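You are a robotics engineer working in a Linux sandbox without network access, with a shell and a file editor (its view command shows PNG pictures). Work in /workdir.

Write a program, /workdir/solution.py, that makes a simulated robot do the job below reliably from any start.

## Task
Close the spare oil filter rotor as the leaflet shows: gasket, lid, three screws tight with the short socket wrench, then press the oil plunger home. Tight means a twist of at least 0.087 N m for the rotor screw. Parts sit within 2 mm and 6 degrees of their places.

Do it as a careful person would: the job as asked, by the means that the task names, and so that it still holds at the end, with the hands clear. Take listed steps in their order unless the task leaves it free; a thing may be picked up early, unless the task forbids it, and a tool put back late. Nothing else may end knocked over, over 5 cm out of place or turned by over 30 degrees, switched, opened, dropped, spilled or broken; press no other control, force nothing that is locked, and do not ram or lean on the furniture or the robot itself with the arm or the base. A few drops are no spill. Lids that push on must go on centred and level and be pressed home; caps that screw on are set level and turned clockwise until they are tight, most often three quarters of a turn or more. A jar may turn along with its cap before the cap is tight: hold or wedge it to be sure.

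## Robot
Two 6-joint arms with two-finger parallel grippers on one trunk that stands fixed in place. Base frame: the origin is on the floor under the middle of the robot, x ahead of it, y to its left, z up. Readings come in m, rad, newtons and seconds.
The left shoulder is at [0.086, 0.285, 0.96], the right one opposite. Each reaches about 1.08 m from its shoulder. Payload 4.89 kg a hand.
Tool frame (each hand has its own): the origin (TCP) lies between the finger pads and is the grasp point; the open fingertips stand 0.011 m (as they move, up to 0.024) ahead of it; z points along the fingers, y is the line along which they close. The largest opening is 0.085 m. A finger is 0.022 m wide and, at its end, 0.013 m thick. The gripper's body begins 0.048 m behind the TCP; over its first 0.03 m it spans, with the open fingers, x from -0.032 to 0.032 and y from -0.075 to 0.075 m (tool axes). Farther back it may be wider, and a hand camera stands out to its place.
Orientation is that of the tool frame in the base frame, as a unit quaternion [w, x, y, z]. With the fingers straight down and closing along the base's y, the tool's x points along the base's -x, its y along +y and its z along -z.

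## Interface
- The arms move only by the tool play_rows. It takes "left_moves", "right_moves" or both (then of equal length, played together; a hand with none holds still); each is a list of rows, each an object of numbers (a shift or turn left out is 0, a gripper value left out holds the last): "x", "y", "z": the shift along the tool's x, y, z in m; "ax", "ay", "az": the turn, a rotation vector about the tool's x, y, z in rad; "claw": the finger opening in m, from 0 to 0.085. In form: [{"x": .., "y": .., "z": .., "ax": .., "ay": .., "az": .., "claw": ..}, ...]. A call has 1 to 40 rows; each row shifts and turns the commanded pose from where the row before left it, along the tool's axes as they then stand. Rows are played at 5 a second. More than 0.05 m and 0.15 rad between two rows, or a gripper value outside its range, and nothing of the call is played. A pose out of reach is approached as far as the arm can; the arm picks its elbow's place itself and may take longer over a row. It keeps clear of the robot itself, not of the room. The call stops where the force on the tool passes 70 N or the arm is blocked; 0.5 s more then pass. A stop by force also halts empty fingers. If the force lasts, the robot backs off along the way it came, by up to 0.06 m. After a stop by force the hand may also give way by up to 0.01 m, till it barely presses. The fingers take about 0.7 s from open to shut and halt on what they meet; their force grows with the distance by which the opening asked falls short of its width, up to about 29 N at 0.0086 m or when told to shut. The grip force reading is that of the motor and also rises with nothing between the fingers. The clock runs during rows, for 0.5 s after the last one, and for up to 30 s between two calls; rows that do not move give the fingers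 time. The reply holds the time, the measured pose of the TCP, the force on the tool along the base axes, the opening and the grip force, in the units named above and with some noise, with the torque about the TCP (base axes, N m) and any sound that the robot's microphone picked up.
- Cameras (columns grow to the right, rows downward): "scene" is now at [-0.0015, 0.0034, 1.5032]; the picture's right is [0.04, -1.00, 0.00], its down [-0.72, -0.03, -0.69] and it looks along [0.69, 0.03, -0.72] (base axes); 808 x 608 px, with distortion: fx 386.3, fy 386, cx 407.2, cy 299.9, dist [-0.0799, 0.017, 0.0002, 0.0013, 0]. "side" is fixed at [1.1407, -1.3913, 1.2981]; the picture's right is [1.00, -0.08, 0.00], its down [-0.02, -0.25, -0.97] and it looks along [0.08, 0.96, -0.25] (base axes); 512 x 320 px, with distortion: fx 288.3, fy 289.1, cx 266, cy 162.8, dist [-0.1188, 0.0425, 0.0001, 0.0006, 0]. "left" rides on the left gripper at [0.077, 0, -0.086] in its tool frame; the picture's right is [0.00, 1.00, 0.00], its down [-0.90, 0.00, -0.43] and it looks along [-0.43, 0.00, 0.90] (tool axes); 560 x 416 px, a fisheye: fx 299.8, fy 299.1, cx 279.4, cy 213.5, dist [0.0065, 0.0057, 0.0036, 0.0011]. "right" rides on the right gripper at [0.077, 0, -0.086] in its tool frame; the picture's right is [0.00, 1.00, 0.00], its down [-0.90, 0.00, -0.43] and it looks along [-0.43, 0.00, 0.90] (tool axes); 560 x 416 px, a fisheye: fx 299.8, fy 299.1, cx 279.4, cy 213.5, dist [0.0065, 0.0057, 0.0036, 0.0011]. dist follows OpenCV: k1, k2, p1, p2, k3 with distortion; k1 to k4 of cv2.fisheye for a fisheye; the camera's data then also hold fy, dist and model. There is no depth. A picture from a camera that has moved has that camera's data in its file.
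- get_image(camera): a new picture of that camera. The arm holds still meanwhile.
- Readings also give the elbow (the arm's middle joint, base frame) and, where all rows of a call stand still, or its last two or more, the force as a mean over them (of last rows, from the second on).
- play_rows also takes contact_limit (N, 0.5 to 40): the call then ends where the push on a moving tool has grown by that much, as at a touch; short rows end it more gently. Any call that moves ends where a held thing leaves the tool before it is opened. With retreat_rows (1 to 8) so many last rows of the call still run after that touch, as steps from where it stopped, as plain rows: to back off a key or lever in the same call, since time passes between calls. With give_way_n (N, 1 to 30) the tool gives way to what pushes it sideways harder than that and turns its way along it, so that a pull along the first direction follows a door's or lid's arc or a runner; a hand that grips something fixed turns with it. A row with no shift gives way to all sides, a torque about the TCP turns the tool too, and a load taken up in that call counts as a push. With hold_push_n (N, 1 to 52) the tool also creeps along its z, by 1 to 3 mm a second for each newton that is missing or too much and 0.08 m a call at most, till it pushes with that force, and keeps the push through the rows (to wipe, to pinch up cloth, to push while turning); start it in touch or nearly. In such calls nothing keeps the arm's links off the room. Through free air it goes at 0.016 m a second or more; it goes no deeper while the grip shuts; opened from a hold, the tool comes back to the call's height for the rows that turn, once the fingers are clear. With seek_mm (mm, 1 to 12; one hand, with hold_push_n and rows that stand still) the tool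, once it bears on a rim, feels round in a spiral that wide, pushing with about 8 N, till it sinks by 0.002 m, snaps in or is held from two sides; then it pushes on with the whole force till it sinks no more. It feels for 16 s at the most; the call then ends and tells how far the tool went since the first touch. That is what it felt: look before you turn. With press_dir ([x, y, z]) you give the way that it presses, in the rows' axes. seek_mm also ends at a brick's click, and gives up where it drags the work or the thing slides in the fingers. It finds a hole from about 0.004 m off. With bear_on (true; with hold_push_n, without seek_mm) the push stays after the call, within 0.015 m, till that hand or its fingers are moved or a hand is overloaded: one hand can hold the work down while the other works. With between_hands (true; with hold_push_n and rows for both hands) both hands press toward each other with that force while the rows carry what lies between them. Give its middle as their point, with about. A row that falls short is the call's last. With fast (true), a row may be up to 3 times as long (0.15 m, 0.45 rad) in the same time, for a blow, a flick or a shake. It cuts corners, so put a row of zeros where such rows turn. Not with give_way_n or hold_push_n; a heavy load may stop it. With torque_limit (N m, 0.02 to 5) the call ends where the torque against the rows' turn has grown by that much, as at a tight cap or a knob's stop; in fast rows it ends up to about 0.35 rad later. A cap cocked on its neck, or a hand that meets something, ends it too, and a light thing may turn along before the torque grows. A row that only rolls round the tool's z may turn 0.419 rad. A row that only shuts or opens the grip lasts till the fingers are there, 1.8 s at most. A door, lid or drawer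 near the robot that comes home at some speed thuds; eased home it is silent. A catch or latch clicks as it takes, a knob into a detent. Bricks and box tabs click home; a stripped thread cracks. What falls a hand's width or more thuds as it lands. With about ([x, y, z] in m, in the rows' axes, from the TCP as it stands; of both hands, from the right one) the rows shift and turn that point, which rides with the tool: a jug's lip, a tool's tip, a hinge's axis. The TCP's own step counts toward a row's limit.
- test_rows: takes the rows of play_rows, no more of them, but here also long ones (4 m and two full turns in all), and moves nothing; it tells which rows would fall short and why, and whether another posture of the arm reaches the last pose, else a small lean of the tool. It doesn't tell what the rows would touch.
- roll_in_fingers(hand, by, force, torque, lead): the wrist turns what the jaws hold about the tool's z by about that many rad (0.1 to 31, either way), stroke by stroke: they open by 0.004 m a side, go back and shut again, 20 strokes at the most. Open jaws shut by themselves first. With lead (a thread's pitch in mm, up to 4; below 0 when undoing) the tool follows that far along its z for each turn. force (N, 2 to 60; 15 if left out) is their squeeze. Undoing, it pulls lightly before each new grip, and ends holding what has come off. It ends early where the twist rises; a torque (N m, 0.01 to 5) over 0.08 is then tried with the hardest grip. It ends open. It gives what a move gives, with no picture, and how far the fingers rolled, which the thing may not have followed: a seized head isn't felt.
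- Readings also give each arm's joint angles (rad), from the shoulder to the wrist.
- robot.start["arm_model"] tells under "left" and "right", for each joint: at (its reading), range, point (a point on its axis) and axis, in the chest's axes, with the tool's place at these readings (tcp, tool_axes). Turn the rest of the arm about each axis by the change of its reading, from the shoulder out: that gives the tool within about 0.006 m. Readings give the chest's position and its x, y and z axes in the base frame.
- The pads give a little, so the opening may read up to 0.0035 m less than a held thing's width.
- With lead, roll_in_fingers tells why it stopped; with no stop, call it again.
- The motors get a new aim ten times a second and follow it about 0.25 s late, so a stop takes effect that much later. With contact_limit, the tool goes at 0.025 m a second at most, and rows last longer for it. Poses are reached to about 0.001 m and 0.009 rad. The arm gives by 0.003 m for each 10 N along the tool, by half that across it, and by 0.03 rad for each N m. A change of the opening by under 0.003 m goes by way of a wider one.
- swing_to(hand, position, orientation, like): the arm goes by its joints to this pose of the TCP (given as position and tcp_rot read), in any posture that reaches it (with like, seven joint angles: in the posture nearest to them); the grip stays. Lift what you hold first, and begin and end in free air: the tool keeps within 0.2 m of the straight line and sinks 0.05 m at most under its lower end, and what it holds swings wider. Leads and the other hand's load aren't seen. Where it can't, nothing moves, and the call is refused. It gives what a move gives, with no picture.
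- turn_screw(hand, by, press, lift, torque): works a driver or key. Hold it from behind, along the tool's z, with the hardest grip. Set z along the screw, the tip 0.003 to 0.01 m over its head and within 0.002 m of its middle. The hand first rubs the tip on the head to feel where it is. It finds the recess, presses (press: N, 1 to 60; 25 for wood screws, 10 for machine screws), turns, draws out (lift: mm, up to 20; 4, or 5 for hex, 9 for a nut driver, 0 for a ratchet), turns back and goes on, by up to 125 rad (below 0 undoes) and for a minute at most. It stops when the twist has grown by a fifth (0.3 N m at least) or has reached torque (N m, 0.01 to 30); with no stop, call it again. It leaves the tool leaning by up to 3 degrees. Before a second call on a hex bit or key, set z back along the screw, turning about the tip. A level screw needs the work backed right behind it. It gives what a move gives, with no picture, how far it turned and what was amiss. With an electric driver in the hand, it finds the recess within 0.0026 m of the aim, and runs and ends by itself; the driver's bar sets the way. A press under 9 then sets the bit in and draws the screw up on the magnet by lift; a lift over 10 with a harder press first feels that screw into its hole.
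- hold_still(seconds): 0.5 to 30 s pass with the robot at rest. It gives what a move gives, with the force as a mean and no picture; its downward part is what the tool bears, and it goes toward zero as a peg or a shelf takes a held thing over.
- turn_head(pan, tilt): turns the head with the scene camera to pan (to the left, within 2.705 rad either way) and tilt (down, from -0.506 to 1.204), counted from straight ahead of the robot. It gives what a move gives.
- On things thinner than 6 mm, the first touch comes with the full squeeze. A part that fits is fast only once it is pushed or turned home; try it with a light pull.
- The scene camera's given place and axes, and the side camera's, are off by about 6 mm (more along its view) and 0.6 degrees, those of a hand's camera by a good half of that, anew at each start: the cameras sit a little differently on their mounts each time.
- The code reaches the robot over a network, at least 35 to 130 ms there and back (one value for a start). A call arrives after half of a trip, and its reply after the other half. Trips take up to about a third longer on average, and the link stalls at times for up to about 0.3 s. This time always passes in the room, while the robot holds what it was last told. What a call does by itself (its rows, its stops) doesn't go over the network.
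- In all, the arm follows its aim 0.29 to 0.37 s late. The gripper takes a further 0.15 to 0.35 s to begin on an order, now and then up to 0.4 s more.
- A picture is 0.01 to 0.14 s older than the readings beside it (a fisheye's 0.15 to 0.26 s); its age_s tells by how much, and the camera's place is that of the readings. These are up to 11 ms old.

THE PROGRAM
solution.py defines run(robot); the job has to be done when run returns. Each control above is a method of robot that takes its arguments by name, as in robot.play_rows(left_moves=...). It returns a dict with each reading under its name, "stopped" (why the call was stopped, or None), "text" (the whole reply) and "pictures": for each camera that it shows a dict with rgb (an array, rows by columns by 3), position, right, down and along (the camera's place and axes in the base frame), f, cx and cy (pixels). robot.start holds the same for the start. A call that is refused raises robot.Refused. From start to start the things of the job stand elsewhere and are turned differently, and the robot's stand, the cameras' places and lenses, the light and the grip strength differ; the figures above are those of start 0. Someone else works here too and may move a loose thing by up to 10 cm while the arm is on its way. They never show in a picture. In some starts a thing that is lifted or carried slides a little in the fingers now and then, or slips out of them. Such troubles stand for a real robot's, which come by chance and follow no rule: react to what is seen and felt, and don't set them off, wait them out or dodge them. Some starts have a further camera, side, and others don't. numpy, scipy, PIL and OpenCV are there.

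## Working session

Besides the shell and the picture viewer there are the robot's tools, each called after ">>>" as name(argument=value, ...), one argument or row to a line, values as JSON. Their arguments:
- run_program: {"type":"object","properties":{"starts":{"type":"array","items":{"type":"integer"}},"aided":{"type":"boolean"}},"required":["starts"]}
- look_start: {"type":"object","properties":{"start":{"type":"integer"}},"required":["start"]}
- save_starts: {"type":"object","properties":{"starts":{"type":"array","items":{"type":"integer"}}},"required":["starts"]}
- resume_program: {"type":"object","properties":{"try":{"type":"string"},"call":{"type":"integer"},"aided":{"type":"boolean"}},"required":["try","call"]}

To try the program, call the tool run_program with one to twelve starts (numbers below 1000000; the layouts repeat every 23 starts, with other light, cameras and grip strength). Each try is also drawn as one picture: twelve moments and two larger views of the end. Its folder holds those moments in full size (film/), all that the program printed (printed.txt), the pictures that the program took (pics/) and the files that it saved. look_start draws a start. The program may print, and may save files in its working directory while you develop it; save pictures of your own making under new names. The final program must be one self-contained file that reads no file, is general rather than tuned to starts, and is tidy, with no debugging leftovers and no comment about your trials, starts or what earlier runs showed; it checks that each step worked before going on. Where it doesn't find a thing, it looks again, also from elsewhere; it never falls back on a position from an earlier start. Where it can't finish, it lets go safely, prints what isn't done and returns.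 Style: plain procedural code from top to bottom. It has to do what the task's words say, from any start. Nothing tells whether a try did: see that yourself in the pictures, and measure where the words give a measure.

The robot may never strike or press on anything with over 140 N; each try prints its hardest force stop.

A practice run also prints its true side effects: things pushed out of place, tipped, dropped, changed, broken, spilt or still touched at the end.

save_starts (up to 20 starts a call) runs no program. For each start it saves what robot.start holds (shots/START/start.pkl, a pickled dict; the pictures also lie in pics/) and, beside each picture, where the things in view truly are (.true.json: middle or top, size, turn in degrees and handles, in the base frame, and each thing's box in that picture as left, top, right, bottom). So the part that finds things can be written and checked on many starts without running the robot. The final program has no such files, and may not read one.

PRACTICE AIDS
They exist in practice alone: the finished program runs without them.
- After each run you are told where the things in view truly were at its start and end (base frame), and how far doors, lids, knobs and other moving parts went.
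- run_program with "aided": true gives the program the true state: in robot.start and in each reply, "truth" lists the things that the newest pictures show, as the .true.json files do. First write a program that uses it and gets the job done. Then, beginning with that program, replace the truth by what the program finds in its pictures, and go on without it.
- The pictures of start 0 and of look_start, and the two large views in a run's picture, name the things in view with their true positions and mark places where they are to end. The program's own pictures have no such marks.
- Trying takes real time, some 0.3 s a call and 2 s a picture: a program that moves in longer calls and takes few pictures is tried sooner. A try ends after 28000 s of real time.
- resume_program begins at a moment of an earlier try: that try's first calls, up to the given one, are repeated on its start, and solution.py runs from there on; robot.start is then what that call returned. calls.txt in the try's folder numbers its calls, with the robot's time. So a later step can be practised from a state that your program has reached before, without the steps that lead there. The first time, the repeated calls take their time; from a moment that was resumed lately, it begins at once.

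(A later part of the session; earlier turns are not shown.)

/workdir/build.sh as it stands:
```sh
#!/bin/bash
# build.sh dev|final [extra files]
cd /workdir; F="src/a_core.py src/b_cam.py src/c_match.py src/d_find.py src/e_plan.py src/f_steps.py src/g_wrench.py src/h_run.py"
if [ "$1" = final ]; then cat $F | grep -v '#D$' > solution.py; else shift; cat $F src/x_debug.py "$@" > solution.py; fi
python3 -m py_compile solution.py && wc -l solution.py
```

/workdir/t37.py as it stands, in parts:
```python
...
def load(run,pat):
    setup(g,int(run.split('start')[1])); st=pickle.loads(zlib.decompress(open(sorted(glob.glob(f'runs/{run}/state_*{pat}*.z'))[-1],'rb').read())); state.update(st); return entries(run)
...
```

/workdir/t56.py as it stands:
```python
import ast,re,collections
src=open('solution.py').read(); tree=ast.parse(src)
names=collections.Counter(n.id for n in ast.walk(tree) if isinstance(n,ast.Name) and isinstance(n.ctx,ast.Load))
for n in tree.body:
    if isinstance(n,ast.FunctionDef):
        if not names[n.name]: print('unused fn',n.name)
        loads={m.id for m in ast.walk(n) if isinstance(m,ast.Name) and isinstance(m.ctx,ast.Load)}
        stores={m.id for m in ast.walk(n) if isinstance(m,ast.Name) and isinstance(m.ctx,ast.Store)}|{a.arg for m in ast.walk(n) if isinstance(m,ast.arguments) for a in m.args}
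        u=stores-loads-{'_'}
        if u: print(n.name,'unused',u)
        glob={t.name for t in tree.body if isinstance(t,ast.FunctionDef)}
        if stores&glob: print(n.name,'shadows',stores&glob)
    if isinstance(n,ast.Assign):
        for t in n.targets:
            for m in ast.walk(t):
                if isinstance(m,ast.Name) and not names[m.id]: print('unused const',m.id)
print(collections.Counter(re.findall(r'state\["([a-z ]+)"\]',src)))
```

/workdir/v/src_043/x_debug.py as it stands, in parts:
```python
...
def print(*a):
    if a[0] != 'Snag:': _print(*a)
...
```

>>> run_program(
  starts=[227,228,232,212,213,214],
  aided=true,
)

```text
start 227: the program ran to its end; ended at 1436 s after 675 calls; force stops 0; side effects: none; picture: runs/048_start227/film.png
truly, at the start (base frame, m): rotor gasket middle [0.675, 0.13, 0.753], turned -65.0 degrees; rotor lid middle [0.635, 0.013, 0.752], turned 150.0 degrees; rotor screw middle [0.752, 0.064, 0.748], turned 169.0 degrees; rotor screw middle [0.73, -0.357, 0.748], turned -121.0 degrees; oil plunger middle [0.744, -0.177, 0.751], turned 5.0 degrees; short socket wrench middle [0.8, -0.23, 0.807], turned 0.0 degrees; clogged air filter middle [0.79, -0.455, 0.775], turned -90.0 degrees; wing nut middle [0.735, -0.62, 0.851], turned -90.0 degrees; air cleaner cover middle [0.735, -0.62, 0.814], turned -90.0 degrees
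truly, at the end (base frame, m): rotor gasket middle [0.735, -0.03, 0.793], turned -91.0 degrees; rotor lid middle [0.735, -0.029, 0.8], turned 151.0 degrees; rotor screw middle [0.721, -0.006, 0.8], turned 28.0 degrees; rotor screw middle [0.763, -0.03, 0.8], turned 121.0 degrees; rotor screw middle [0.721, -0.054, 0.8], turned -104.0 degrees; oil plunger middle [0.735, -0.029, 0.813], turned 37.0 degrees; wing nut middle [0.735, -0.62, 0.851], turned -90.0 degrees; clogged air filter middle [0.79, -0.455, 0.775], turned -90.0 degrees; air cleaner cover middle [0.735, -0.62, 0.814], turned -90.0 degrees; short socket wrench middle [0.8, -0.23, 0.807], turned 5.0 degrees; air cleaner leaflet middle [0.976, -0.62, 0.873], turned -90.0 degrees
The rotor is closed.
7 snags

start 228: the program ran to its end; ended at 1553 s after 747 calls; force stops 0; side effects: none; picture: runs/048_start228/film.png
truly, at the start (base frame, m): rotor gasket middle [0.675, 0.18, 0.753], turned -65.0 degrees; rotor lid middle [0.794, 0.183, 0.752], turned -16.0 degrees; rotor screw middle [0.757, -0.096, 0.748], turned -160.0 degrees; rotor screw middle [0.715, -0.072, 0.748], turned 178.0 degrees; rotor screw middle [0.823, -0.256, 0.748], turned 135.0 degrees; oil plunger middle [0.817, -0.09, 0.751], turned -126.0 degrees; short socket wrench middle [0.8, -0.18, 0.807], turned 0.0 degrees; clogged air filter middle [0.79, -0.405, 0.775], turned -90.0 degrees; wing nut middle [0.735, -0.57, 0.851], turned -90.0 degrees; air cleaner cover middle [0.735, -0.57, 0.814], turned -90.0 degrees
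truly, at the end (base frame, m): rotor gasket middle [0.735, 0.02, 0.793], turned 150.0 degrees; rotor lid middle [0.736, 0.019, 0.8], turned 30.0 degrees; rotor screw middle [0.721, 0.044, 0.8], turned 59.0 degrees; rotor screw middle [0.721, -0.004, 0.8], turned -44.0 degrees; rotor screw middle [0.763, 0.02, 0.8], turned -126.0 degrees; oil plunger middle [0.736, 0.019, 0.813], turned 69.0 degrees; wing nut middle [0.735, -0.57, 0.851], turned -90.0 degrees; air cleaner cover middle [0.735, -0.57, 0.814], turned -90.0 degrees; clogged air filter middle [0.79, -0.405, 0.775], turned -90.0 degrees; short socket wrench middle [0.8, -0.18, 0.807], turned 2.0 degrees; air cleaner leaflet middle [0.976, -0.57, 0.873], turned -90.0 degrees; red scrap tray middle [0.735, -0.755, 0.756], turned -90.0 degrees
The rotor is closed.
10 snags

start 232: the program ran to its end; ended at 1311 s after 639 calls; force stops 0; side effects: none; picture: runs/048_start232/film.png
truly, at the start (base frame, m): rotor gasket middle [0.675, 0.23, 0.753], turned -65.0 degrees; rotor lid middle [0.804, 0.284, 0.752], turned -92.0 degrees; rotor screw middle [0.672, 0.149, 0.748], turned -121.0 degrees; rotor screw middle [0.84, 0.02, 0.748], turned 112.0 degrees; rotor screw middle [0.764, -0.13, 0.748], turned -147.0 degrees; oil plunger middle [0.717, -0.072, 0.751], turned 164.0 degrees; short socket wrench middle [0.8, -0.13, 0.807], turned 0.0 degrees; clogged air filter middle [0.79, -0.355, 0.775], turned -90.0 degrees; wing nut middle [0.735, -0.52, 0.851], turned -90.0 degrees; air cleaner cover middle [0.735, -0.52, 0.814], turned -90.0 degrees
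truly, at the end (base frame, m): rotor gasket middle [0.735, 0.071, 0.793], turned -90.0 degrees; rotor lid middle [0.735, 0.071, 0.8], turned -90.0 degrees; rotor screw middle [0.721, 0.094, 0.8], turned -120.0 degrees; rotor screw middle [0.763, 0.07, 0.8], turned 105.0 degrees; rotor screw middle [0.721, 0.046, 0.8], turned -122.0 degrees; oil plunger middle [0.735, 0.071, 0.813], turned -166.0 degrees; wing nut middle [0.735, -0.52, 0.851], turned -90.0 degrees; air cleaner cover middle [0.735, -0.52, 0.814], turned -90.0 degrees; clogged air filter middle [0.79, -0.355, 0.775], turned -90.0 degrees; short socket wrench middle [0.8, -0.13, 0.807], turned -1.0 degrees; red scrap tray middle [0.735, -0.705, 0.756], turned -90.0 degrees; air cleaner leaflet middle [0.976, -0.52, 0.873], turned -90.0 degrees
The rotor is closed.
7 snags

start 212: the program ran to its end; ended at 908 s after 467 calls; force stops 0; side effects: none; picture: runs/048_start212/film.png
truly, at the start (base frame, m): rotor gasket middle [0.675, 0.23, 0.753], turned -65.0 degrees; rotor lid middle [0.79, 0.198, 0.752], turned 78.0 degrees; rotor screw middle [0.72, -0.024, 0.748], turned 100.0 degrees; rotor screw middle [0.727, -0.217, 0.748], turned -37.0 degrees; rotor screw middle [0.647, 0.039, 0.748], turned 126.0 degrees; oil plunger middle [0.741, -0.063, 0.751], turned 47.0 degrees; short socket wrench middle [0.8, -0.13, 0.807], turned 0.0 degrees; clogged air filter middle [0.79, -0.355, 0.775], turned -90.0 degrees; wing nut middle [0.735, -0.52, 0.851], turned -90.0 degrees; air cleaner cover middle [0.735, -0.52, 0.814], turned -90.0 degrees
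truly, at the end (base frame, m): rotor gasket middle [0.735, 0.07, 0.793], turned 31.0 degrees; rotor lid middle [0.735, 0.07, 0.8], turned 150.0 degrees; rotor screw middle [0.721, 0.094, 0.8], turned 29.0 degrees; rotor screw middle [0.763, 0.07, 0.8], turned 16.0 degrees; rotor screw middle [0.721, 0.046, 0.8], turned 165.0 degrees; oil plunger middle [0.735, 0.07, 0.813], turned 18.0 degrees; wing nut middle [0.735, -0.52, 0.851], turned -90.0 degrees; air cleaner cover middle [0.735, -0.52, 0.814], turned -90.0 degrees; clogged air filter middle [0.79, -0.355, 0.775], turned -90.0 degrees; short socket wrench middle [0.8, -0.13, 0.807], turned -1.0 degrees; red scrap tray middle [0.735, -0.705, 0.756], turned -90.0 degrees; air cleaner leaflet middle [0.976, -0.52, 0.873], turned -90.0 degrees
The rotor is closed.
4 snags

start 213: the program ran to its end; ended at 1702 s after 850 calls; force stops 0; side effects: none; picture: runs/048_start213/film.png
truly, at the start (base frame, m): rotor gasket middle [0.675, 0.18, 0.753], turned -65.0 degrees; rotor lid middle [0.795, 0.184, 0.752], turned -147.0 degrees; rotor screw middle [0.626, 0.101, 0.748], turned 16.0 degrees; rotor screw middle [0.641, -0.045, 0.748], turned -133.0 degrees; oil plunger middle [0.675, -0.008, 0.752], turned -142.0 degrees; short socket wrench middle [0.8, -0.18, 0.807], turned 0.0 degrees; clogged air filter middle [0.79, -0.405, 0.775], turned -90.0 degrees; wing nut middle [0.735, -0.57, 0.851], turned -90.0 degrees; air cleaner cover middle [0.735, -0.57, 0.814], turned -90.0 degrees
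truly, at the end (base frame, m): rotor gasket middle [0.735, 0.02, 0.793], turned -90.0 degrees; rotor lid middle [0.735, 0.02, 0.8], turned -90.0 degrees; rotor screw middle [0.721, 0.044, 0.8], turned -58.0 degrees; rotor screw middle [0.721, -0.004, 0.8], turned -136.0 degrees; rotor screw middle [0.763, 0.02, 0.8], turned -104.0 degrees; oil plunger middle [0.621, 0.064, 0.748], turned 156.0 degrees; short socket wrench middle [0.8, -0.181, 0.807], turned 1.0 degrees; oil filter leaflet middle [0.976, 0.02, 0.873], turned -90.0 degrees; clogged air filter middle [0.79, -0.405, 0.775], turned -90.0 degrees
QUIT time
12 snags

start 214: the program ran to its end; ended at 1701 s after 874 calls; force stops 0; side effects: none; picture: runs/048_start214/film.png
truly, at the start (base frame, m): rotor gasket middle [0.675, 0.08, 0.753], turned -65.0 degrees; rotor lid middle [0.813, 0.156, 0.752], turned -149.0 degrees; rotor screw middle [0.617, -0.036, 0.748], turned 2.0 degrees; rotor screw middle [0.706, -0.135, 0.756], turned 106.0 degrees; rotor screw middle [0.847, 0.043, 0.748], turned -51.0 degrees; oil plunger middle [0.651, -0.427, 0.751], turned -85.0 degrees; short socket wrench middle [0.8, -0.28, 0.807], turned 0.0 degrees; clogged air filter middle [0.79, -0.505, 0.775], turned -90.0 degrees; wing nut middle [0.735, -0.67, 0.851], turned -90.0 degrees; air cleaner cover middle [0.735, -0.67, 0.814], turned -90.0 degrees; oil filter leaflet middle [0.976, -0.08, 0.873], turned -90.0 degrees
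truly, at the end (base frame, m): rotor gasket middle [0.735, -0.081, 0.793], turned 30.0 degrees; rotor lid middle [0.735, -0.08, 0.8], turned -90.0 degrees; rotor screw middle [0.763, -0.08, 0.8], turned 15.0 degrees; rotor screw middle [0.721, -0.056, 0.8], turned -91.0 degrees; oil plunger middle [0.651, -0.427, 0.751], turned -85.0 degrees; oil filter leaflet middle [0.976, -0.08, 0.873], turned -90.0 degrees; short socket wrench middle [0.8, -0.28, 0.807], turned 0.0 degrees
QUIT time
4 snags
```

```bash
cd /workdir; cat gl.sh; for s in 213 214; do echo == $s; grep -E "INJECT|SNAG|MODE|done|search|QUIT|set aside|blocked|handed|shut|pressed" runs/048_start$s/log.txt | cut -c1-170; done
```

```text
#!/bin/bash
# gl.sh dir from to [extra-exclude]: log between calls
awk -v a=$2 -v b=$3 '{match($0,/\[c[0-9]+/); c=substr($0,RSTART+2,RLENGTH-2)+0; if(c>=a&&c<=b) print}' runs/$1/log.txt | grep -v -E "candidate|settle|on edge|lean\?|carry |] rotor ${4:+|$4}" | sed -E 's/^[0-9]+s\/[0-9]+ //; s/; the commanded.*//; s/stopped stopped in/stop/; s/the force on the tool changed by as much as was asked/touch/; s/truth-est //' | cut -c1-150
== 213
0s/0 [c0 p0] MODE {'handle': False, 'steep': False, 'band': False, 'flat': True} {'gasket': 1, 'lid': 1, 'screw': 1, 'plunger': 1, 'wrench': 0}
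73s/144 [c49 p21] done study_bench
101s/168 [c57 p22] shut gasket 74.0 [-0.68,-0.38,0.0]
101s/168 [c57 p22] INJECT flat
116s/187 [c63 p22] set aside gasket [0.824,0.1,0.74]
131s/213 [c72 p25] search gasket [0.8244,0.0998,0.74] [0.0,0.0,1.0] 0.5464 False
160s/239 [c81 p26] shut gasket 71.9 [-1.22,0.26,-0.38]
176s/267 [c92 p29] search gasket [0.8236,0.0997,0.74] [0.0,0.0,1.0] 0.5277 False
205s/293 [c101 p30] SNAG fit_gasket stopped in row 6 (left hand): the held thing left the tool; the commanded pose is now the  
228s/327 [c115 p33] search gasket [0.8247,0.0992,0.74] [0.0,0.0,1.0] 0.545 False
256s/348 [c123 p34] SNAG fit_gasket stopped in row 6 (left hand): the held thing left the tool; the commanded pose is now the  
279s/378 [c137 p37] search gasket [0.826,0.0983,0.74] [0.0,0.0,1.0] 0.5418 False
310s/403 [c148 p38] shut gasket 72.6 [1.06,-0.0,0.22]
312s/406 [c149 p38] SNAG fit_gasket stopped in row 3 (left hand): the held thing left the tool; the commanded pose is now the  
336s/437 [c164 p41] search gasket [0.823,0.0948,0.74] [0.0,0.0,1.0] 0.532 False
367s/461 [c175 p42] SNAG fit_gasket stopped in row 6 (left hand): the held thing left the tool; the commanded pose is now the  
390s/491 [c189 p45] search gasket [0.833,0.0911,0.74] [0.0,0.0,1.0] 0.5533 False
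421s/515 [c197 p46] SNAG fit_gasket stopped in row 6 (right hand): the held thing left the tool; the commanded pose is now the 
444s/547 [c211 p49] search gasket [0.8329,0.0909,0.74] [0.0,0.0,1.0] 0.5225 False
477s/570 [c220 p50] SNAG fit_gasket stopped in row 6 (right hand): the held thing left the tool; the commanded pose is now the 
500s/604 [c234 p53] search gasket [0.8324,0.0917,0.74] [0.0,0.0,1.0] 0.5382 False
534s/632 [c242 p54] shut gasket 72.8 [1.11,-0.7,0.03]
543s/643 [c246 p54] INJECT gasket at [0.7629,0.0625,0.8516] row 11 of 37 opening 0.0
543s/643 [c246 p54] SNAG fit_gasket injected slip 
564s/673 [c261 p57] search gasket [0.7697,0.0984,0.749] [-0.06,0.23,0.97] 0.4772 False
590s/696 [c271 p58] shut gasket 73.6 [-0.22,-0.8,-0.24]
606s/720 [c283 p60] done fit_gasket
623s/736 [c291 p61] shut lid 21.0 [0.13,-0.44,0.1]
628s/743 [c295 p61] INJECT lid at [0.7949,0.1838,0.8527] row 1 of 8 opening 0.0
628s/743 [c295 p61] SNAG fit_lid injected slip 
649s/770 [c310 p64] search lid [0.7967,0.1845,0.74] [0.0,0.0,1.0] 0.7452 False
678s/799 [c325 p66] shut lid 20.9 [0.05,-0.0,-0.51]
691s/823 [c335 p68] done fit_lid
718s/855 [c345 p69] shut screw 9.3 [-0.08,0.11,0.5]
722s/858 [c348 p69] shut screw 8.1 [-0.13,0.06,0.1]
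728s/865 [c351 p69] INJECT screw at [0.6282,0.1021,0.8637] row 0 of 2 opening 0.0001
728s/865 [c351 p69] SNAG fit_screws injected slip 
775s/921 [c374 p73] shut screw 9.0 [-0.16,0.1,-0.4]
783s/928 [c381 p73] shut screw 8.2 [0.32,-0.25,-0.5]
800s/950 [c391 p74] screw done
824s/972 [c400 p75] shut screw 4.2 [0.03,-0.42,-0.4]
856s/1010 [c415 p77] shut screw 8.5 [0.11,0.17,-0.17]
858s/1011 [c417 p77] handed over 0.0085
877s/1038 [c426 p79] SNAG fit_screws stopped in row 11 (right hand): the held thing left the tool; the commanded pose is now th 
921s/1086 [c451 p83] shut screw 7.8 [-0.19,0.13,-0.77]
950s/1126 [c462 p84] screw done
1027s/1239 [c513 p104] search screw [0.7035,-0.1168,0.7424] [0.95,-0.0,0.33] 0.4833 False
1027s/1241 [c513 p104] plan screw right set aside room 10.9 tool [-1.0,0.0,0.0] [0.0,-0.0,-1.0]
1048s/1259 [c522 p105] shut screw 9.9 [0.23,0.1,0.4]
1048s/1266 [c522 p105] plan screw right set aside room 14.2 tool [-0.87,0.5,-0.0] [0.0,0.0,-1.0]
1048s/1267 [c522 p105] plan screw right set aside room 23.0 tool [-0.98,0.0,-0.2] [0.2,-0.0,-0.98]
1048s/1268 [c522 p105] plan screw right set aside room 29.1 tool [-0.85,-0.49,-0.2] [0.17,0.1,-0.98]
1048s/1269 [c522 p105] plan screw right set aside room 22.9 tool [-0.49,-0.85,-0.2] [0.1,0.17,-0.98]
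1048s/1270 [c522 p105] plan screw right set aside room 14.7 tool [-0.0,-1.0,-0.0] [-0.0,-0.0,-1.0]
1074s/1298 [c528 p105] set aside screw [0.7246,-0.262,0.7424]
1086s/1317 [c537 p108] search screw [0.7246,-0.2633,0.7424] [0.95,-0.0,0.33] 0.6744 False
1107s/1338 [c546 p109] shut screw 4.4 [-0.53,-0.54,-0.4]
1138s/1383 [c563 p111] shut screw 8.6 [0.55,0.05,-0.18]
1141s/1387 [c565 p111] handed over 0.0078
1150s/1399 [c568 p111] SNAG fit_screws stopped in row 14 (left hand): the held thing left the tool; the commanded pose is now the 
1170s/1426 [c583 p114] plan screw left set aside room 11.6 tool [-0.49,0.85,-0.2] [0.1,-0.17,-0.98]
1191s/1444 [c590 p115] shut screw 10.1 [-0.35,-0.14,-0.23]
1191s/1448 [c590 p115] plan screw left set aside room 35.7 tool [-0.97,0.26,-0.0] [-0.0,0.0,-1.0]
1224s/1500 [c596 p115] set aside screw [0.7771,0.1552,0.7424]
1240s/1523 [c605 p118] search screw [0.7821,0.1524,0.7424] [0.67,0.67,0.33] 0.4672 False
1412s/1767 [c704 p154] search screw [0.7796,0.1548,0.7469] [0.91,0.38,-0.17] 0.5129 False
1437s/1791 [c714 p155] shut screw 4.4 [-0.67,0.3,-0.28]
1466s/1834 [c729 p157] shut screw 9.1 [0.06,0.31,0.0]
1471s/1839 [c732 p157] shut screw 7.9 [0.09,0.19,-0.05]
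1473s/1842 [c734 p157] handed over 0.0079
1507s/1900 [c751 p160] screw done
1507s/1900 [c751 p160] done fit_screws
1525s/1917 [c759 p161] shut wrench 9.0 [0.14,0.56,0.5]
1540s/1948 [c768 p163] done tighten_screws
1577s/2017 [c786 p167] done put_wrench_back
1599s/2044 [c795 p168] shut plunger 14.9 [0.65,0.14,-0.15]
1606s/2055 [c799 p168] INJECT plunger at [0.7201,0.0158,0.8775] row 3 of 6 opening 0.0
1606s/2055 [c799 p168] SNAG fit_plunger injected slip 
1702s/2177 [c851 p186] QUIT time
== 214
0s/0 [c0 p0] MODE {'handle': False, 'steep': False, 'band': False, 'flat': False} {'gasket': 2, 'lid': 1, 'screw': 2, 'plunger': 1, 'wrench': 0}
78s/148 [c49 p21] done study_bench
108s/172 [c56 p22] shut gasket 74.3 [0.39,0.55,0.1]
112s/178 [c58 p22] SNAG fit_gasket stopped in row 11 (left hand): the held thing left the tool; the commanded pose is now the 
153s/241 [c82 p28] search gasket [0.7027,0.012,0.7469] [0.07,-0.23,0.97] 0.5199 False
180s/263 [c91 p29] shut gasket 72.7 [-0.43,-0.18,-0.19]
197s/290 [c105 p31] done fit_gasket
216s/308 [c114 p32] shut lid 20.8 [0.56,0.64,-0.01]
223s/316 [c118 p32] INJECT lid at [0.7525,-0.0204,0.8509] row 3 of 8 opening 0.0
223s/316 [c118 p32] SNAG fit_lid injected slip 
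270s/385 [c142 p38] search lid [0.7809,0.0579,0.74] [0.0,0.0,1.0] 0.7742 False
299s/410 [c153 p40] shut lid 20.6 [-0.37,0.34,-0.21]
316s/438 [c166 p42] done fit_lid
343s/463 [c176 p43] shut screw 9.5 [0.25,0.76,-0.4]
349s/468 [c181 p43] shut screw 7.9 [0.2,-0.17,0.3]
355s/475 [c184 p43] INJECT screw at [0.6152,-0.0362,0.8646] row 0 of 2 opening 0.0
355s/475 [c184 p43] SNAG fit_screws injected slip 
405s/533 [c206 p47] shut screw 9.4 [-0.15,0.21,0.3]
411s/537 [c210 p47] shut screw 8.0 [-0.23,0.16,0.2]
432s/562 [c222 p48] screw done
457s/589 [c231 p49] shut screw 8.1 [0.35,-0.2,0.2]
477s/620 [c244 p50] screw done
501s/646 [c254 p51] shut screw 8.0 [-0.04,-0.21,0.4]
508s/654 [c258 p51] INJECT screw at [0.7205,-0.1059,0.8646] row 0 of 2 opening 0.0002
508s/654 [c258 p51] SNAG fit_screws injected slip 
722s/953 [c377 p92] search screw [0.7782,-0.0401,0.74] [0.0,0.0,1.0] 0.421 False
943s/1253 [c494 p134] search screw [0.7784,-0.04,0.74] [0.0,0.0,1.0] 0.3971 False
963s/1275 [c499 p135] blocked screw [1.42,-0.51,6.2]
1203s/1621 [c622 p179] search screw [0.7937,-0.0621,0.7424] [0.0,0.95,0.33] 0.3254 False
1203s/1622 [c622 p179] plan screw right set aside room 1.7 tool [-1.0,-0.0,-0.0] [-0.0,0.0,-1.0]
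1436s/1950 [c739 p221] search screw [0.7792,-0.0394,0.74] [0.0,0.0,1.0] 0.4687 False
1461s/1980 [c749 p222] shut screw 0.0 [0.3,0.47,-1.1]
1675s/2264 [c864 p263] search screw [0.7939,-0.0622,0.7424] [0.0,0.95,0.33] 0.3195 False
1675s/2266 [c864 p263] plan screw right set aside room 1.9 tool [-1.0,-0.0,-0.0] [-0.0,0.0,-1.0]
1700s/2285 [c873 p264] shut screw 0.0 [-0.52,0.1,-0.2]
1701s/2287 [c875 p264] QUIT time
```

```bash
cd /workdir; cat t59.py; cat > t64.py <<'EOF'
import pickle,sys,numpy as np
run=sys.argv[1]; name=sys.argv[2]; a=int(sys.argv[3]); E=[]
with open(f'runs/{run}/pics.pkl','rb') as f:
    try:
        while True: E.append(pickle.load(f))
    except EOFError: pass
last=None
for i,e in enumerate(E[a:],a):
    T=[(np.round(t['centre'],3).tolist(),t['tilt']) for t in e['truth'] if t['name']==name]
    T=[t for t in T if t[0][2]<0.79]
    if T: print(i,e['hand'],np.round(e['pose'][0],2),T)
EOF
python3 t64.py 048_start214 'rotor screw' 51 | head -40; ./gl.sh 048_start214 258 380 | head -60
```

```text
from t37 import *
def loadat(run,call):
    setup(g,int(run.split('start')[1])); f=[f for f in sorted(glob.glob(f'runs/{run}/state_*.z')) if int(f.split('state_')[1][:4])<=call][-1]
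    state.update(pickle.loads(zlib.decompress(open(f,'rb').read()))); return entries(run)
if __name__=='__main__':
  ims=[]
  for run,call,idx,c in (('043_start209',520,(105,106,107),(0.767,-0.129,0.745)),('043_start206',520,(134,135,136),(0.665,0.092,0.745))):
    E=loadat(run,call); c=np.array(c); V=[view(g,E[i]) for i in idx]
    print(run,'ground',height_under(c),[ (p['kind'],np.round(middle(p),3)) for p in state['parts'] if not p.get('fitted')])
    allowed=(state['heights']<TABLE+0.01)&(gap(BENCH,c)<0.14)
    for name,VV in (('plain',V),('nowood',[without_wood(v) for v in V])):
        for al in (allowed,gap(BENCH,c)<0.14):
            C=candidates('screw',VV,al,30); d=gap(C,c); print(name,len(C),'nearest',d.argmin(),round(d.min()*1e3,1))
    W=[without_wood(v) for v in V]; print(len(best_views(W,at_height(c,0.755),4)))
    p=locate('screw',W,c,TILTS['screw']); print(np.round(middle(p),4),p['axes'][:,2].round(2),p['fit'],believable(p),p.get('inside'),mean_tints(W,middle(p),0.011))
    i,j=np.rint((c-BENCH[0,0])[:2]/CELL).astype(int); h=state['heights'][i-30:i+30,j-30:j+30]
    hm=cv2.resize(np.uint8(np.clip((h-TABLE)/0.045,0,1)*200+40*(h>TABLE)),(480,480),interpolation=cv2.INTER_NEAREST)
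    z=0.78 if '209' in run else 0.752
    P=BENCH[i,j]+lattice(np.arange(-0.061,0.059,0.00025),np.arange(-0.061,0.059,0.00025),[z])[:,:,0]
    im=np.uint8(np.clip(np.nan_to_num(colours(V[1],P))**0.8*120,0,255)).copy()
    cs,_=cv2.findContours(np.uint8(hm>60),cv2.RETR_LIST,cv2.CHAIN_APPROX_NONE); cv2.drawContours(im,cs,-1,(0,255,255),1)
    ims.append(np.hstack([im,np.dstack([hm]*3)]))
  cv2.imwrite('v/lost2.png',np.vstack(ims)[...,::-1])
51 right [ 0.73 -0.05  0.94] [([0.705, -0.095, 0.753], 101)]
52 right [ 0.77 -0.07  0.94] [([0.705, -0.095, 0.753], 101)]
53 right [ 0.75 -0.11  0.93] [([0.705, -0.095, 0.753], 101)]
54 right [ 0.72 -0.07  0.94] [([0.705, -0.095, 0.753], 101)]
55 right [ 0.75 -0.1   0.93] [([0.705, -0.095, 0.753], 101)]
56 right [ 0.74 -0.14  0.93] [([0.705, -0.095, 0.753], 101)]
57 left [0.69 0.13 0.94] [([0.705, -0.095, 0.753], 101)]
58 right [ 0.69 -0.33  0.93] [([0.705, -0.095, 0.753], 101)]
59 left [0.69 0.35 0.93] [([0.705, -0.095, 0.753], 101)]
60 right [ 0.69 -0.1   0.94] [([0.705, -0.095, 0.753], 101)]
61 left [0.82 0.33 0.94] [([0.705, -0.095, 0.753], 101)]
62 right [ 0.82 -0.07  0.94] [([0.705, -0.095, 0.753], 101)]
63 left [0.82 0.13 0.93] [([0.705, -0.095, 0.753], 101)]
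64 right [ 0.82 -0.27  0.93] [([0.705, -0.095, 0.753], 101)]
65 right [ 0.69 -0.09  0.94] [([0.705, -0.095, 0.753], 101)]
66 right [ 0.73 -0.12  0.93] [([0.705, -0.095, 0.753], 101)]
67 right [ 0.71 -0.16  0.94] [([0.705, -0.095, 0.753], 101)]
68 right [0.69 0.01 0.93] [([0.705, -0.095, 0.753], 101)]
69 right [ 0.73 -0.01  0.93] [([0.705, -0.095, 0.753], 101)]
70 right [ 0.72 -0.05  0.94] [([0.705, -0.095, 0.753], 101)]
71 right [ 0.69 -0.    0.93] [([0.705, -0.095, 0.753], 101)]
72 right [ 0.73 -0.02  0.94] [([0.705, -0.095, 0.753], 101)]
73 right [ 0.71 -0.07  0.94] [([0.705, -0.095, 0.753], 101)]
74 right [ 0.63 -0.05  0.93] [([0.705, -0.095, 0.753], 101)]
75 right [ 0.67 -0.07  0.94] [([0.705, -0.095, 0.753], 101)]
76 right [ 0.65 -0.11  0.93] [([0.705, -0.095, 0.753], 101)]
77 right [ 0.7  -0.14  0.93] [([0.705, -0.095, 0.753], 101)]
78 right [ 0.74 -0.17  0.93] [([0.705, -0.095, 0.753], 101)]
79 right [ 0.72 -0.21  0.93] [([0.705, -0.095, 0.753], 101)]
80 right [ 0.82 -0.1   0.94] [([0.705, -0.095, 0.753], 101)]
81 right [ 0.85 -0.13  0.94] [([0.705, -0.095, 0.753], 101)]
82 right [ 0.83 -0.17  0.94] [([0.705, -0.095, 0.753], 101)]
83 right [ 0.77 -0.01  0.93] [([0.705, -0.095, 0.753], 101)]
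84 right [ 0.81 -0.03  0.94] [([0.705, -0.095, 0.753], 101)]
85 right [ 0.79 -0.07  0.94] [([0.705, -0.095, 0.753], 101)]
86 right [0.81 0.01 0.94] [([0.705, -0.095, 0.753], 101)]
87 right [ 0.85 -0.01  0.94] [([0.705, -0.095, 0.753], 101)]
88 right [ 0.83 -0.05  0.94] [([0.705, -0.095, 0.753], 101)]
89 left [0.72 0.04 0.93] [([0.705, -0.095, 0.753], 101)]
90 left [0.74 0.   0.94] [([0.705, -0.095, 0.753], 101)]
[c258 p51] INJECT screw at [0.7205,-0.1059,0.8646] row 0 of 2 opening 0.0002
[c258 p51] SNAG fit_screws injected slip 
[c273 p54] in hole? [-0.84,-2.86] 0.25 1.08
[c273 p54] check screw noted [0.45,0.65,0.15] tilt 0 yaw -91.0 -30.1 [0.721,-0.056,0.8]
[c377 p92] search screw [0.7782,-0.0401,0.74] [0.0,0.0,1.0] 0.421 False
[c377 p92] check screw found [-15.21,-39.94,52.15] tilt 0 yaw 15.0 0.0 [0.763,-0.08,0.8]
[c377 p92] plan screw right fit room -1.3 tool [-0.97,-0.26,0.0] [0.0,0.0,-1.0]
[c380 p93] still_there screw [-3.74,2.4] 0.36
[c380 p93] check screw before [-15.21,-39.94,52.15] tilt 0 yaw 15.0 0.0 [0.763,-0.08,0.8]
```

View /workdir/runs/048_start214/film.png

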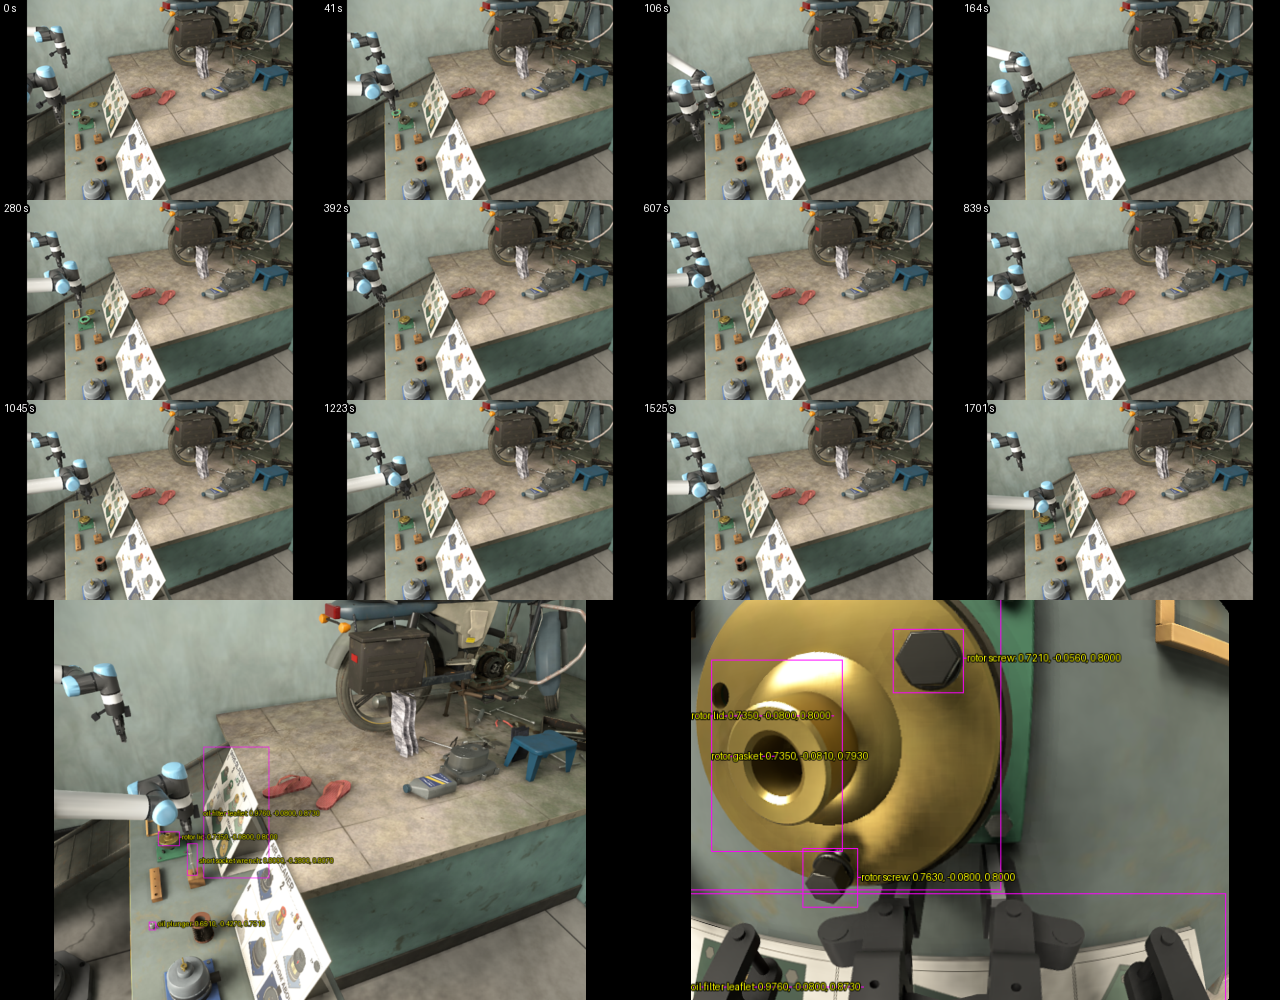

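```bash
cd /workdir; cp -r src v/src_048; ./build.sh final; python3 t56.py; awk 'length>120{print FILENAME": "FNR": "length}' solution.py; grep -n -E "open\(|pickle|note\(|check\(|dump\(|snapshot|truth|#D|time\." solution.py; sed -n '/------- cameras/,/the bench from above/p' solution.py | head -300; grep -n "^# ---" solution.py
```

```text
1874 solution.py
unused fn run
Counter({'held': 41, 'parts': 24, 'rotor': 22, 'arms': 8, 'now': 6, 'heights': 6, 'last seen': 6, 'again': 6, 'misses': 4, 'block': 4, 'mount': 3, 'robot': 2, 'surveys': 2})
# ---------------------------------------------------------------- cameras

TABLE = 0.74


def fingertips(width):
    """How far the fingertips stand ahead of the TCP at this opening."""
    return np.interp(width, [0.019, 0.04, 0.06, 0.074, 0.085], [0.024, 0.0224, 0.0192, 0.0154, 0.011])


def hand_boxes(width):
    """One side of the hand as boxes (low corner, high corner) in tool axes, from the fingertip back."""
    tip, half = fingertips(width), width / 2
    return np.array([((-0.011, half, tip - 0.038), (0.011, half + 0.013, tip)),
                     ((-0.014, half, tip - 0.05), (0.014, half + 0.022, tip - 0.032)),
                     ((-0.014, half, tip - 0.065), (0.014, half + 0.036, tip - 0.043)),
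                     ((-0.02, 0.0, -0.09), (0.02, 0.072, tip - 0.068)),
                     ((-0.038, 0.0, -0.16), (0.038, 0.038, -0.048)),
                     ((0.0, 0.0, -0.13), (0.105, 0.03, -0.07)),
                     ((-0.068, 0.0, -0.13), (0.0, 0.025, -0.082))])


def lattice(*ranges):
    return np.stack(np.meshgrid(*ranges, indexing="ij"), -1)


def camera(view):
    """Place and axes of a view's camera, with the measured error of its mount taken out."""
    mount = state["mount"][view["hand"]]
    return view["position"] + view["frame"] @ mount[:3], view["frame"] @ turn(mount[3:])


def project(view, points):
    eye, frame = camera(view)
    ray = (points - eye) @ frame
    off_axis = np.maximum(np.hypot(ray[..., 0], ray[..., 1]), 1e-9)
    angle = np.arctan2(off_axis, ray[..., 2])
    bent = angle * np.polyval(np.r_[view["dist"][::-1], 1.0], angle ** 2)
    return ray[..., :2] * (bent / off_axis)[..., None] * [view["f"], view["fy"]] + [view["cx"], view["cy"]]


def pixels(view, places):
    """Colours at these pixel places; NaN where the picture shows nothing of use."""
    table = places.reshape(-1, places.shape[-2], 2).astype(np.float32)
    values = cv2.remap(view["colour"], table, None, cv2.INTER_LINEAR, borderValue=(np.nan,) * 3)
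    return values.reshape(*places.shape[:-1], 3)


def colours(view, points):
    return pixels(view, project(view, points))


def blank_out(view, hand):
    """Hides the part of a view that this hand's fingers cover."""
    position, axes = pose(hand)
    margin = 0.001 if state["mount"][hand].any() else 0.004
    for box in hand_boxes(opening(hand))[:4]:
        corners = lattice(*(box + [[-margin], [margin]]).T).reshape(-1, 3)
        for side in (1, -1):
            outline = np.clip(project(view, position + (corners * [1, side, 1]) @ axes.T), -999, 999)
            cv2.fillConvexPoly(view["colour"], cv2.convexHull(outline.astype(np.int32)), (np.nan,) * 3)


def look(hand):
    """A picture from this hand: its own fingers are blanked and the bench's colour is 1, 1, 1."""
    view = dict(order("get_image", camera=hand)["pictures"][hand], hand=hand)
    left, _, right = np.linalg.svd(np.stack([view["right"], view["down"], view["along"]], 1))
    view.update(frame=left @ right, colour=view["rgb"].astype(np.float32) + 4.0)
    blank_out(view, hand)
    bench = lattice(np.arange(0.63, 0.86, 0.005), np.arange(-0.45, 0.42, 0.005), [TABLE])[:, :, 0]
    view["colour"] /= np.nanmedian(colours(view, bench), (0, 1))
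    return view


def silhouette(view, backdrop):
    """A view in which all that differs from an earlier one from nearly the same place is bright."""
    now, before = np.log(view["colour"]), np.log(backdrop["colour"])
    before = np.nan_to_num(before + np.nanmedian(now - before, (0, 1)))
    least, most = ndimage.minimum_filter(before, (5, 5, 1)), ndimage.maximum_filter(before, (5, 5, 1))
    change = np.linalg.norm(now - np.clip(now, least, most), axis=-1, keepdims=True)
    return dict(view, colour=np.exp(np.tanh((change / 0.22) ** 2)).repeat(3, -1))


def tints(colour):
    """Lightness, redness and blueness as logarithms; all three are 0 for the bench."""
    red, green, blue = np.moveaxis(np.log(colour), -1, 0)
    return green, red - green, blue - green


def without_wood(view):
    """A view with the wooden and brass things blanked, whose shaded sides look like dark parts."""
    _, red, blue = tints(cv2.blur(view["colour"], (3, 3)))
    return dict(view, colour=np.where((red - blue > 0.35)[..., None], np.float32(np.nan), view["colour"]))


# ---------------------------------------------------------------- finding a part's pose

FACE = 0.792  # height of the rotor's sealing face
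DRUM_FOOT = 0.775  # below this height the rotor is only a slim stalk
LID_SEAT, LID_TOP = FACE - 0.004, FACE + 0.0045  # heights of the fitted lid's foot and of its flange
BLOCK_FLOOR, BLOCK_TOP = 0.744, 0.78  # heights of the hole in the wrench's block
BOLT_CIRCLE = 0.028
THIRDS = np.arange(3) * 2 * np.pi / 3
DISCS, SMALL = ("gasket", "lid"), ("screw", "plunger")
LIGHT, RED, BLUE, CONTRAST = np.eye(4)
LUMA = LIGHT + 0.3 * RED + 0.1 * BLUE


def rod(radius, low, high=None, centre=(0.0, 0.0), ink=255):
    """Rim points of a cylinder along a part's z; with no ink it is a hole."""
    rim = radius * heading(np.linspace(0, 2 * np.pi, 48, endpoint=False)) + [*centre[:2], 0.0]
    return np.r_[rim + UP * low, rim + UP * (low if high is None else high)], ink


def bolt_holes(radius, z, ink=255):
    return [rod(radius, z, centre=BOLT_CIRCLE * heading(angle), ink=ink) for angle in THIRDS]


def bar(radius, span, centre):
    """Rim points of a cylinder along a part's x."""
    return rod(radius, -span / 2, span / 2)[0][:, ::-1] + centre, 255


SCREW_HEAD = [rod(0.005, 0.0087, 0.0102), rod(0.0042, 0.0102, 0.0155)]
SCREW_SHANK = [rod(0.0024, 0.0002, 0.0087)]
SCREW_TOP = [rod(0.004, 0.0157, ink=0)]
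GASKET = [rod(0.037, 0.0, 0.0015), rod(0.0207, 0.0008, ink=0)]
PLUNGER = [rod(0.0045, 0.0, 0.01), rod(0.0073, 0.01, 0.022)]
PLUNGER_SHEEN = [rod(0.0035, 0.0005, 0.01), rod(0.006, 0.0105, 0.0215)]
PLUNGER_SEAL = [bar(0.0008, 0.008, (0.0, 0.003, 0.0045))]  # the upper side of its black ring
WRENCH = [rod(0.0068, 0.0, 0.029), rod(0.004, 0.029, 0.116),
          bar(0.004, 0.1, 0.121 * UP), rod(0.0055, 0.115, 0.126)]

# A look is a list of layers: the tint in which a shape stands out (None: either way) and the shape.
LOOKS = {
    "hole": [(-LUMA, [rod(0.0024, 0.0)])],
    "rotor": [(-LUMA, bolt_holes(0.0024, 0.0)), (None, [rod(0.0204, 0.0)])],
    "gasket": [(None, GASKET), (None, bolt_holes(0.0035, 0.001)),
               (-RED, GASKET), (RED, bolt_holes(0.0035, 0.001))],
    "gasket outline": [(None, GASKET), (-RED, GASKET)],
    "lid": [(-LUMA, bolt_holes(0.00275, 0.0082)), (None, [rod(0.0367, 0.006, 0.008)]),
            (-BLUE, [rod(0.0367, 0.005, 0.008)])],
    "lid outline": [(None, bolt_holes(0.00275, 0.005)), (None, [rod(0.0367, 0.005, 0.007)]),
                    (-BLUE, [rod(0.0367, 0.005, 0.008)])],
    "screw": [(2 * RED - LIGHT, SCREW_HEAD), (-LUMA, SCREW_HEAD + SCREW_TOP),
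              (None, SCREW_HEAD + SCREW_SHANK + SCREW_TOP)],
    "screw outline": [(2 * RED + CONTRAST, SCREW_HEAD + SCREW_SHANK), (None, SCREW_HEAD + SCREW_SHANK)],
    "stray screw": [(BLUE - LIGHT, SCREW_HEAD)],
    "plunger": [(LUMA, [rod(0.0072, 0.0215)]), (-LUMA, [rod(0.0025, 0.022)]), (None, PLUNGER)],
    "plunger outline": [(None, PLUNGER), (LUMA, PLUNGER_SHEEN), (-LUMA, PLUNGER_SEAL)],
    "wrench": [(None, WRENCH[2:]), (LUMA, WRENCH[2:]), (None, [rod(0.004, 0.05, 0.116)]),
               (None, [rod(0.0051, 0.1253)])],
    "wrench outline": [(None, WRENCH), (LUMA, WRENCH)],
    "block": [(-LUMA, [rod(0.0075, 0.0)])],
    "wrench hub": [(None, [rod(0.0051, 0.1253)])],
}


def slopes(image, blur):
    """The gradient of a picture as complex numbers."""
    smooth = cv2.GaussianBlur(image, (0, 0), blur)
    gradient = np.dstack([cv2.Sobel(smooth, -1, 0, 1), cv2.Sobel(smooth, -1, 1, 0)]) / 8
    gradient[np.isnan(gradient)] = 0.0
    return gradient.view(np.complex64)[..., 0]


def either_way(edge):
    """Doubles the angles of a gradient, so that light on dark equals dark on light."""
    return edge ** 2 / (np.abs(edge) + 1e-12)


def match(views, layers, poses, span, grain, plane=np.eye(3)):
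    """Fits a part's outlines to the edges in these views.

    Each pose (origin, axes) is tried at all shifts in the plane up to span, in steps of grain.
    Returns the best origin and axes and how well they fit, from 0 to about 1.
    """
    centre = np.mean([origin + axes @ layers[0][1][0][0].mean(0) for origin, axes in poses], 0)
    scores, slack = 0.0, int(span / grain) + 1
    for view in views:
        eye = (camera(view)[0] - centre) @ plane

        def shadow(points):
            rays = (points - centre) @ plane - eye
            return (eye - rays * eye[2] / rays[:, 2:])[:, :2] / grain

        drawings = [[[(shadow(origin + points @ axes.T), ink) for points, ink in shape]
                     for _, shape in layers] for origin, axes in poses]
        corners = np.vstack([rim for drawing in drawings for shape in drawing for rim, _ in shape])
        low, high = np.floor(corners.min(0)) - 5, np.ceil(corners.max(0)) + 5
        patch = lattice(*(np.arange(a - slack, b + slack) * grain for a, b in zip(low, high)), [0.0])
        light, red, blue = tints(colours(view, centre + patch[:, :, 0] @ plane.T))
        usual = np.nanmedian(light) if np.isfinite(light).any() else 0.0
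        tint = np.dstack([light, red, blue, np.abs(light - usual)]).astype(np.float32)
        pixel = np.linalg.norm(eye) / view["f"] / grain
        size, fields = [fft.next_fast_len(count) for count in tint.shape[:2]], []
        for weights, _ in layers:
            edge = float(pixel) * slopes(tint @ np.float32(LUMA if weights is None else weights), 0.5 * pixel)
            edge /= np.abs(edge) ** 0.7 * 0.3 ** 0.3 + 0.015
            fields.append(fft.fft2(either_way(edge) if weights is None else edge, size))
        tried = []
        for drawing in drawings:
            total = 0.0
            for (weights, _), shape, field in zip(layers, drawing, fields):
                canvas = np.zeros((high - low).astype(int), np.uint8)
                for rim, ink in shape:
                    outline = cv2.convexHull(np.rint(16 * (rim - low)[:, ::-1]).astype(np.int32))
                    cv2.fillConvexPoly(canvas, outline, ink, cv2.LINE_AA, 4)
                edge = slopes(canvas.astype(np.float32), 1.0)
                edge *= 1 / (np.abs(edge).sum() + 1e-6)
                total += field * fft.fft2(either_way(edge) if weights is None else edge, size).conj()
            tried.append(fft.ifft2(total).real[:2 * slack + 1, :2 * slack + 1])
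        scores += np.array(tried) / (len(views) * len(layers))
    best, *peak = np.unravel_index(scores.argmax(), scores.shape)
    crest = np.maximum(scores[best] - 0.97 * scores.max(), 0.0) + 1e-12
    crest *= gap(lattice(*map(np.arange, crest.shape)), peak) < 4
    shift = (np.array(ndimage.center_of_mass(crest)) - slack) * grain
    return poses[best][0] + plane @ [*shift, 0.0], poses[best][1], float(scores.max())


def spun(origin, axes, half_range, step):
    """The same pose turned about the upright by several angles."""
    return [(origin, turn(UP * angle) @ axes) for angle in np.arange(-half_range, half_range + 1e-9, step)]


def polish(views, layers, origin, axes, steps, grain):
    """Improves a pose by trying these steps, each a lift and a turn, either way."""
    pivot = layers[0][1][0][0].mean(0)
    for _ in range(12):
        tried = [(sign * lift * UP, turn(sign * angle) @ axes) for lift, angle in steps for sign in (1, -1)]
        poses = [(origin, axes)] + [(origin + lift + (axes - turned) @ pivot, turned) for lift, turned in tried]
        origin, axes, score = match(views, layers, poses, 8 * grain, grain)
        if axes is poses[0][1]:
            break
    return origin, axes, score


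def fit_disc(views, kind, place, span, axes=np.eye(3), half_range=np.pi / 3):
    """Pose of a level part with three bolt holes."""
    origin, axes, _ = match(views, LOOKS[kind], spun(place, axes, half_range, 0.07), span, 0.0006)
    origin, axes, _ = match(views, LOOKS[kind], spun(origin, axes, 0.06, 0.015), 0.0015, 0.0003)
    return match(views, LOOKS[kind], spun(origin, axes, 0.012, 0.004), 0.001, 0.0002)


def holes_of(origin, axes):
    return origin + BOLT_CIRCLE * heading(THIRDS) @ axes.T


def calibrate(close_views, far_views, place):
    """Finds the rotor's pose and the errors of both cameras' mounts from the bolt holes."""
    def adopt(values):
        state["mount"] = dict(zip(HANDS, values[:12].reshape(2, 6)))
        return at_height(values[12:14], FACE), turn(UP * values[14])

    def misses(values):
        holes = holes_of(*adopt(values))
        errors = [project(view, holes[index]) - seen for view, index, seen in sightings]
        return np.concatenate(errors + [values[:12] * 20])

    rough = [match([view], LOOKS["rotor"], spun(place, np.eye(3), np.pi / 3, 0.07), 0.014, 0.0006)
             for view in close_views]
    angle = np.angle(sum(score * np.exp(3j * bearing(axes[:, 0])) for _, axes, score in rough)) / 3
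    values = np.r_[np.zeros(12), place[:2], angle]
    expected = [holes_of(origin, turn(UP * angle)) for origin, _, _ in rough]
    for span in (0.002, 0.003, 0.0012):
        sightings = []
        for view, holes in zip(close_views + far_views, expected):
            for index, hole in enumerate(holes):
                found, _, score = match([view], LOOKS["hole"], [(hole, np.eye(3))], span, 0.0001)
                if score > 0.45:
                    sightings.append((view, index, project(view, found)))
        fit = least_squares(misses, values, x_scale=0.001, loss="cauchy", f_scale=0.4)
        values = fit.x
        expected = [holes_of(*adopt(values))] * len(close_views + far_views)
    if len(sightings) < 15 or np.median(np.abs(fit.fun)) > 0.5:
        raise Snag("the rotor's holes were not seen clearly")
    return adopt(values)


# ---------------------------------------------------------------- the bench from above
27:# ---------------------------------------------------------------- geometry
79:# ---------------------------------------------------------------- arms
243:# ---------------------------------------------------------------- cameras
338:# ---------------------------------------------------------------- finding a part's pose
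522:# ---------------------------------------------------------------- the bench from above
650:# ---------------------------------------------------------------- the loose parts
976:# ---------------------------------------------------------------- planning a grip
1228:# ---------------------------------------------------------------- holding a part
1378:# ---------------------------------------------------------------- setting down
1495:# ---------------------------------------------------------------- picking up
1545:# ---------------------------------------------------------------- gasket and lid
1645:# ---------------------------------------------------------------- screws and plunger
1695:# ---------------------------------------------------------------- the wrench
1814:# ---------------------------------------------------------------- the job
```

```bash
cd /workdir; cp solution.py v/final_049.py; md5sum solution.py
```

```text
ccadc460211b439fcf865dfaf153a578  solution.py
```

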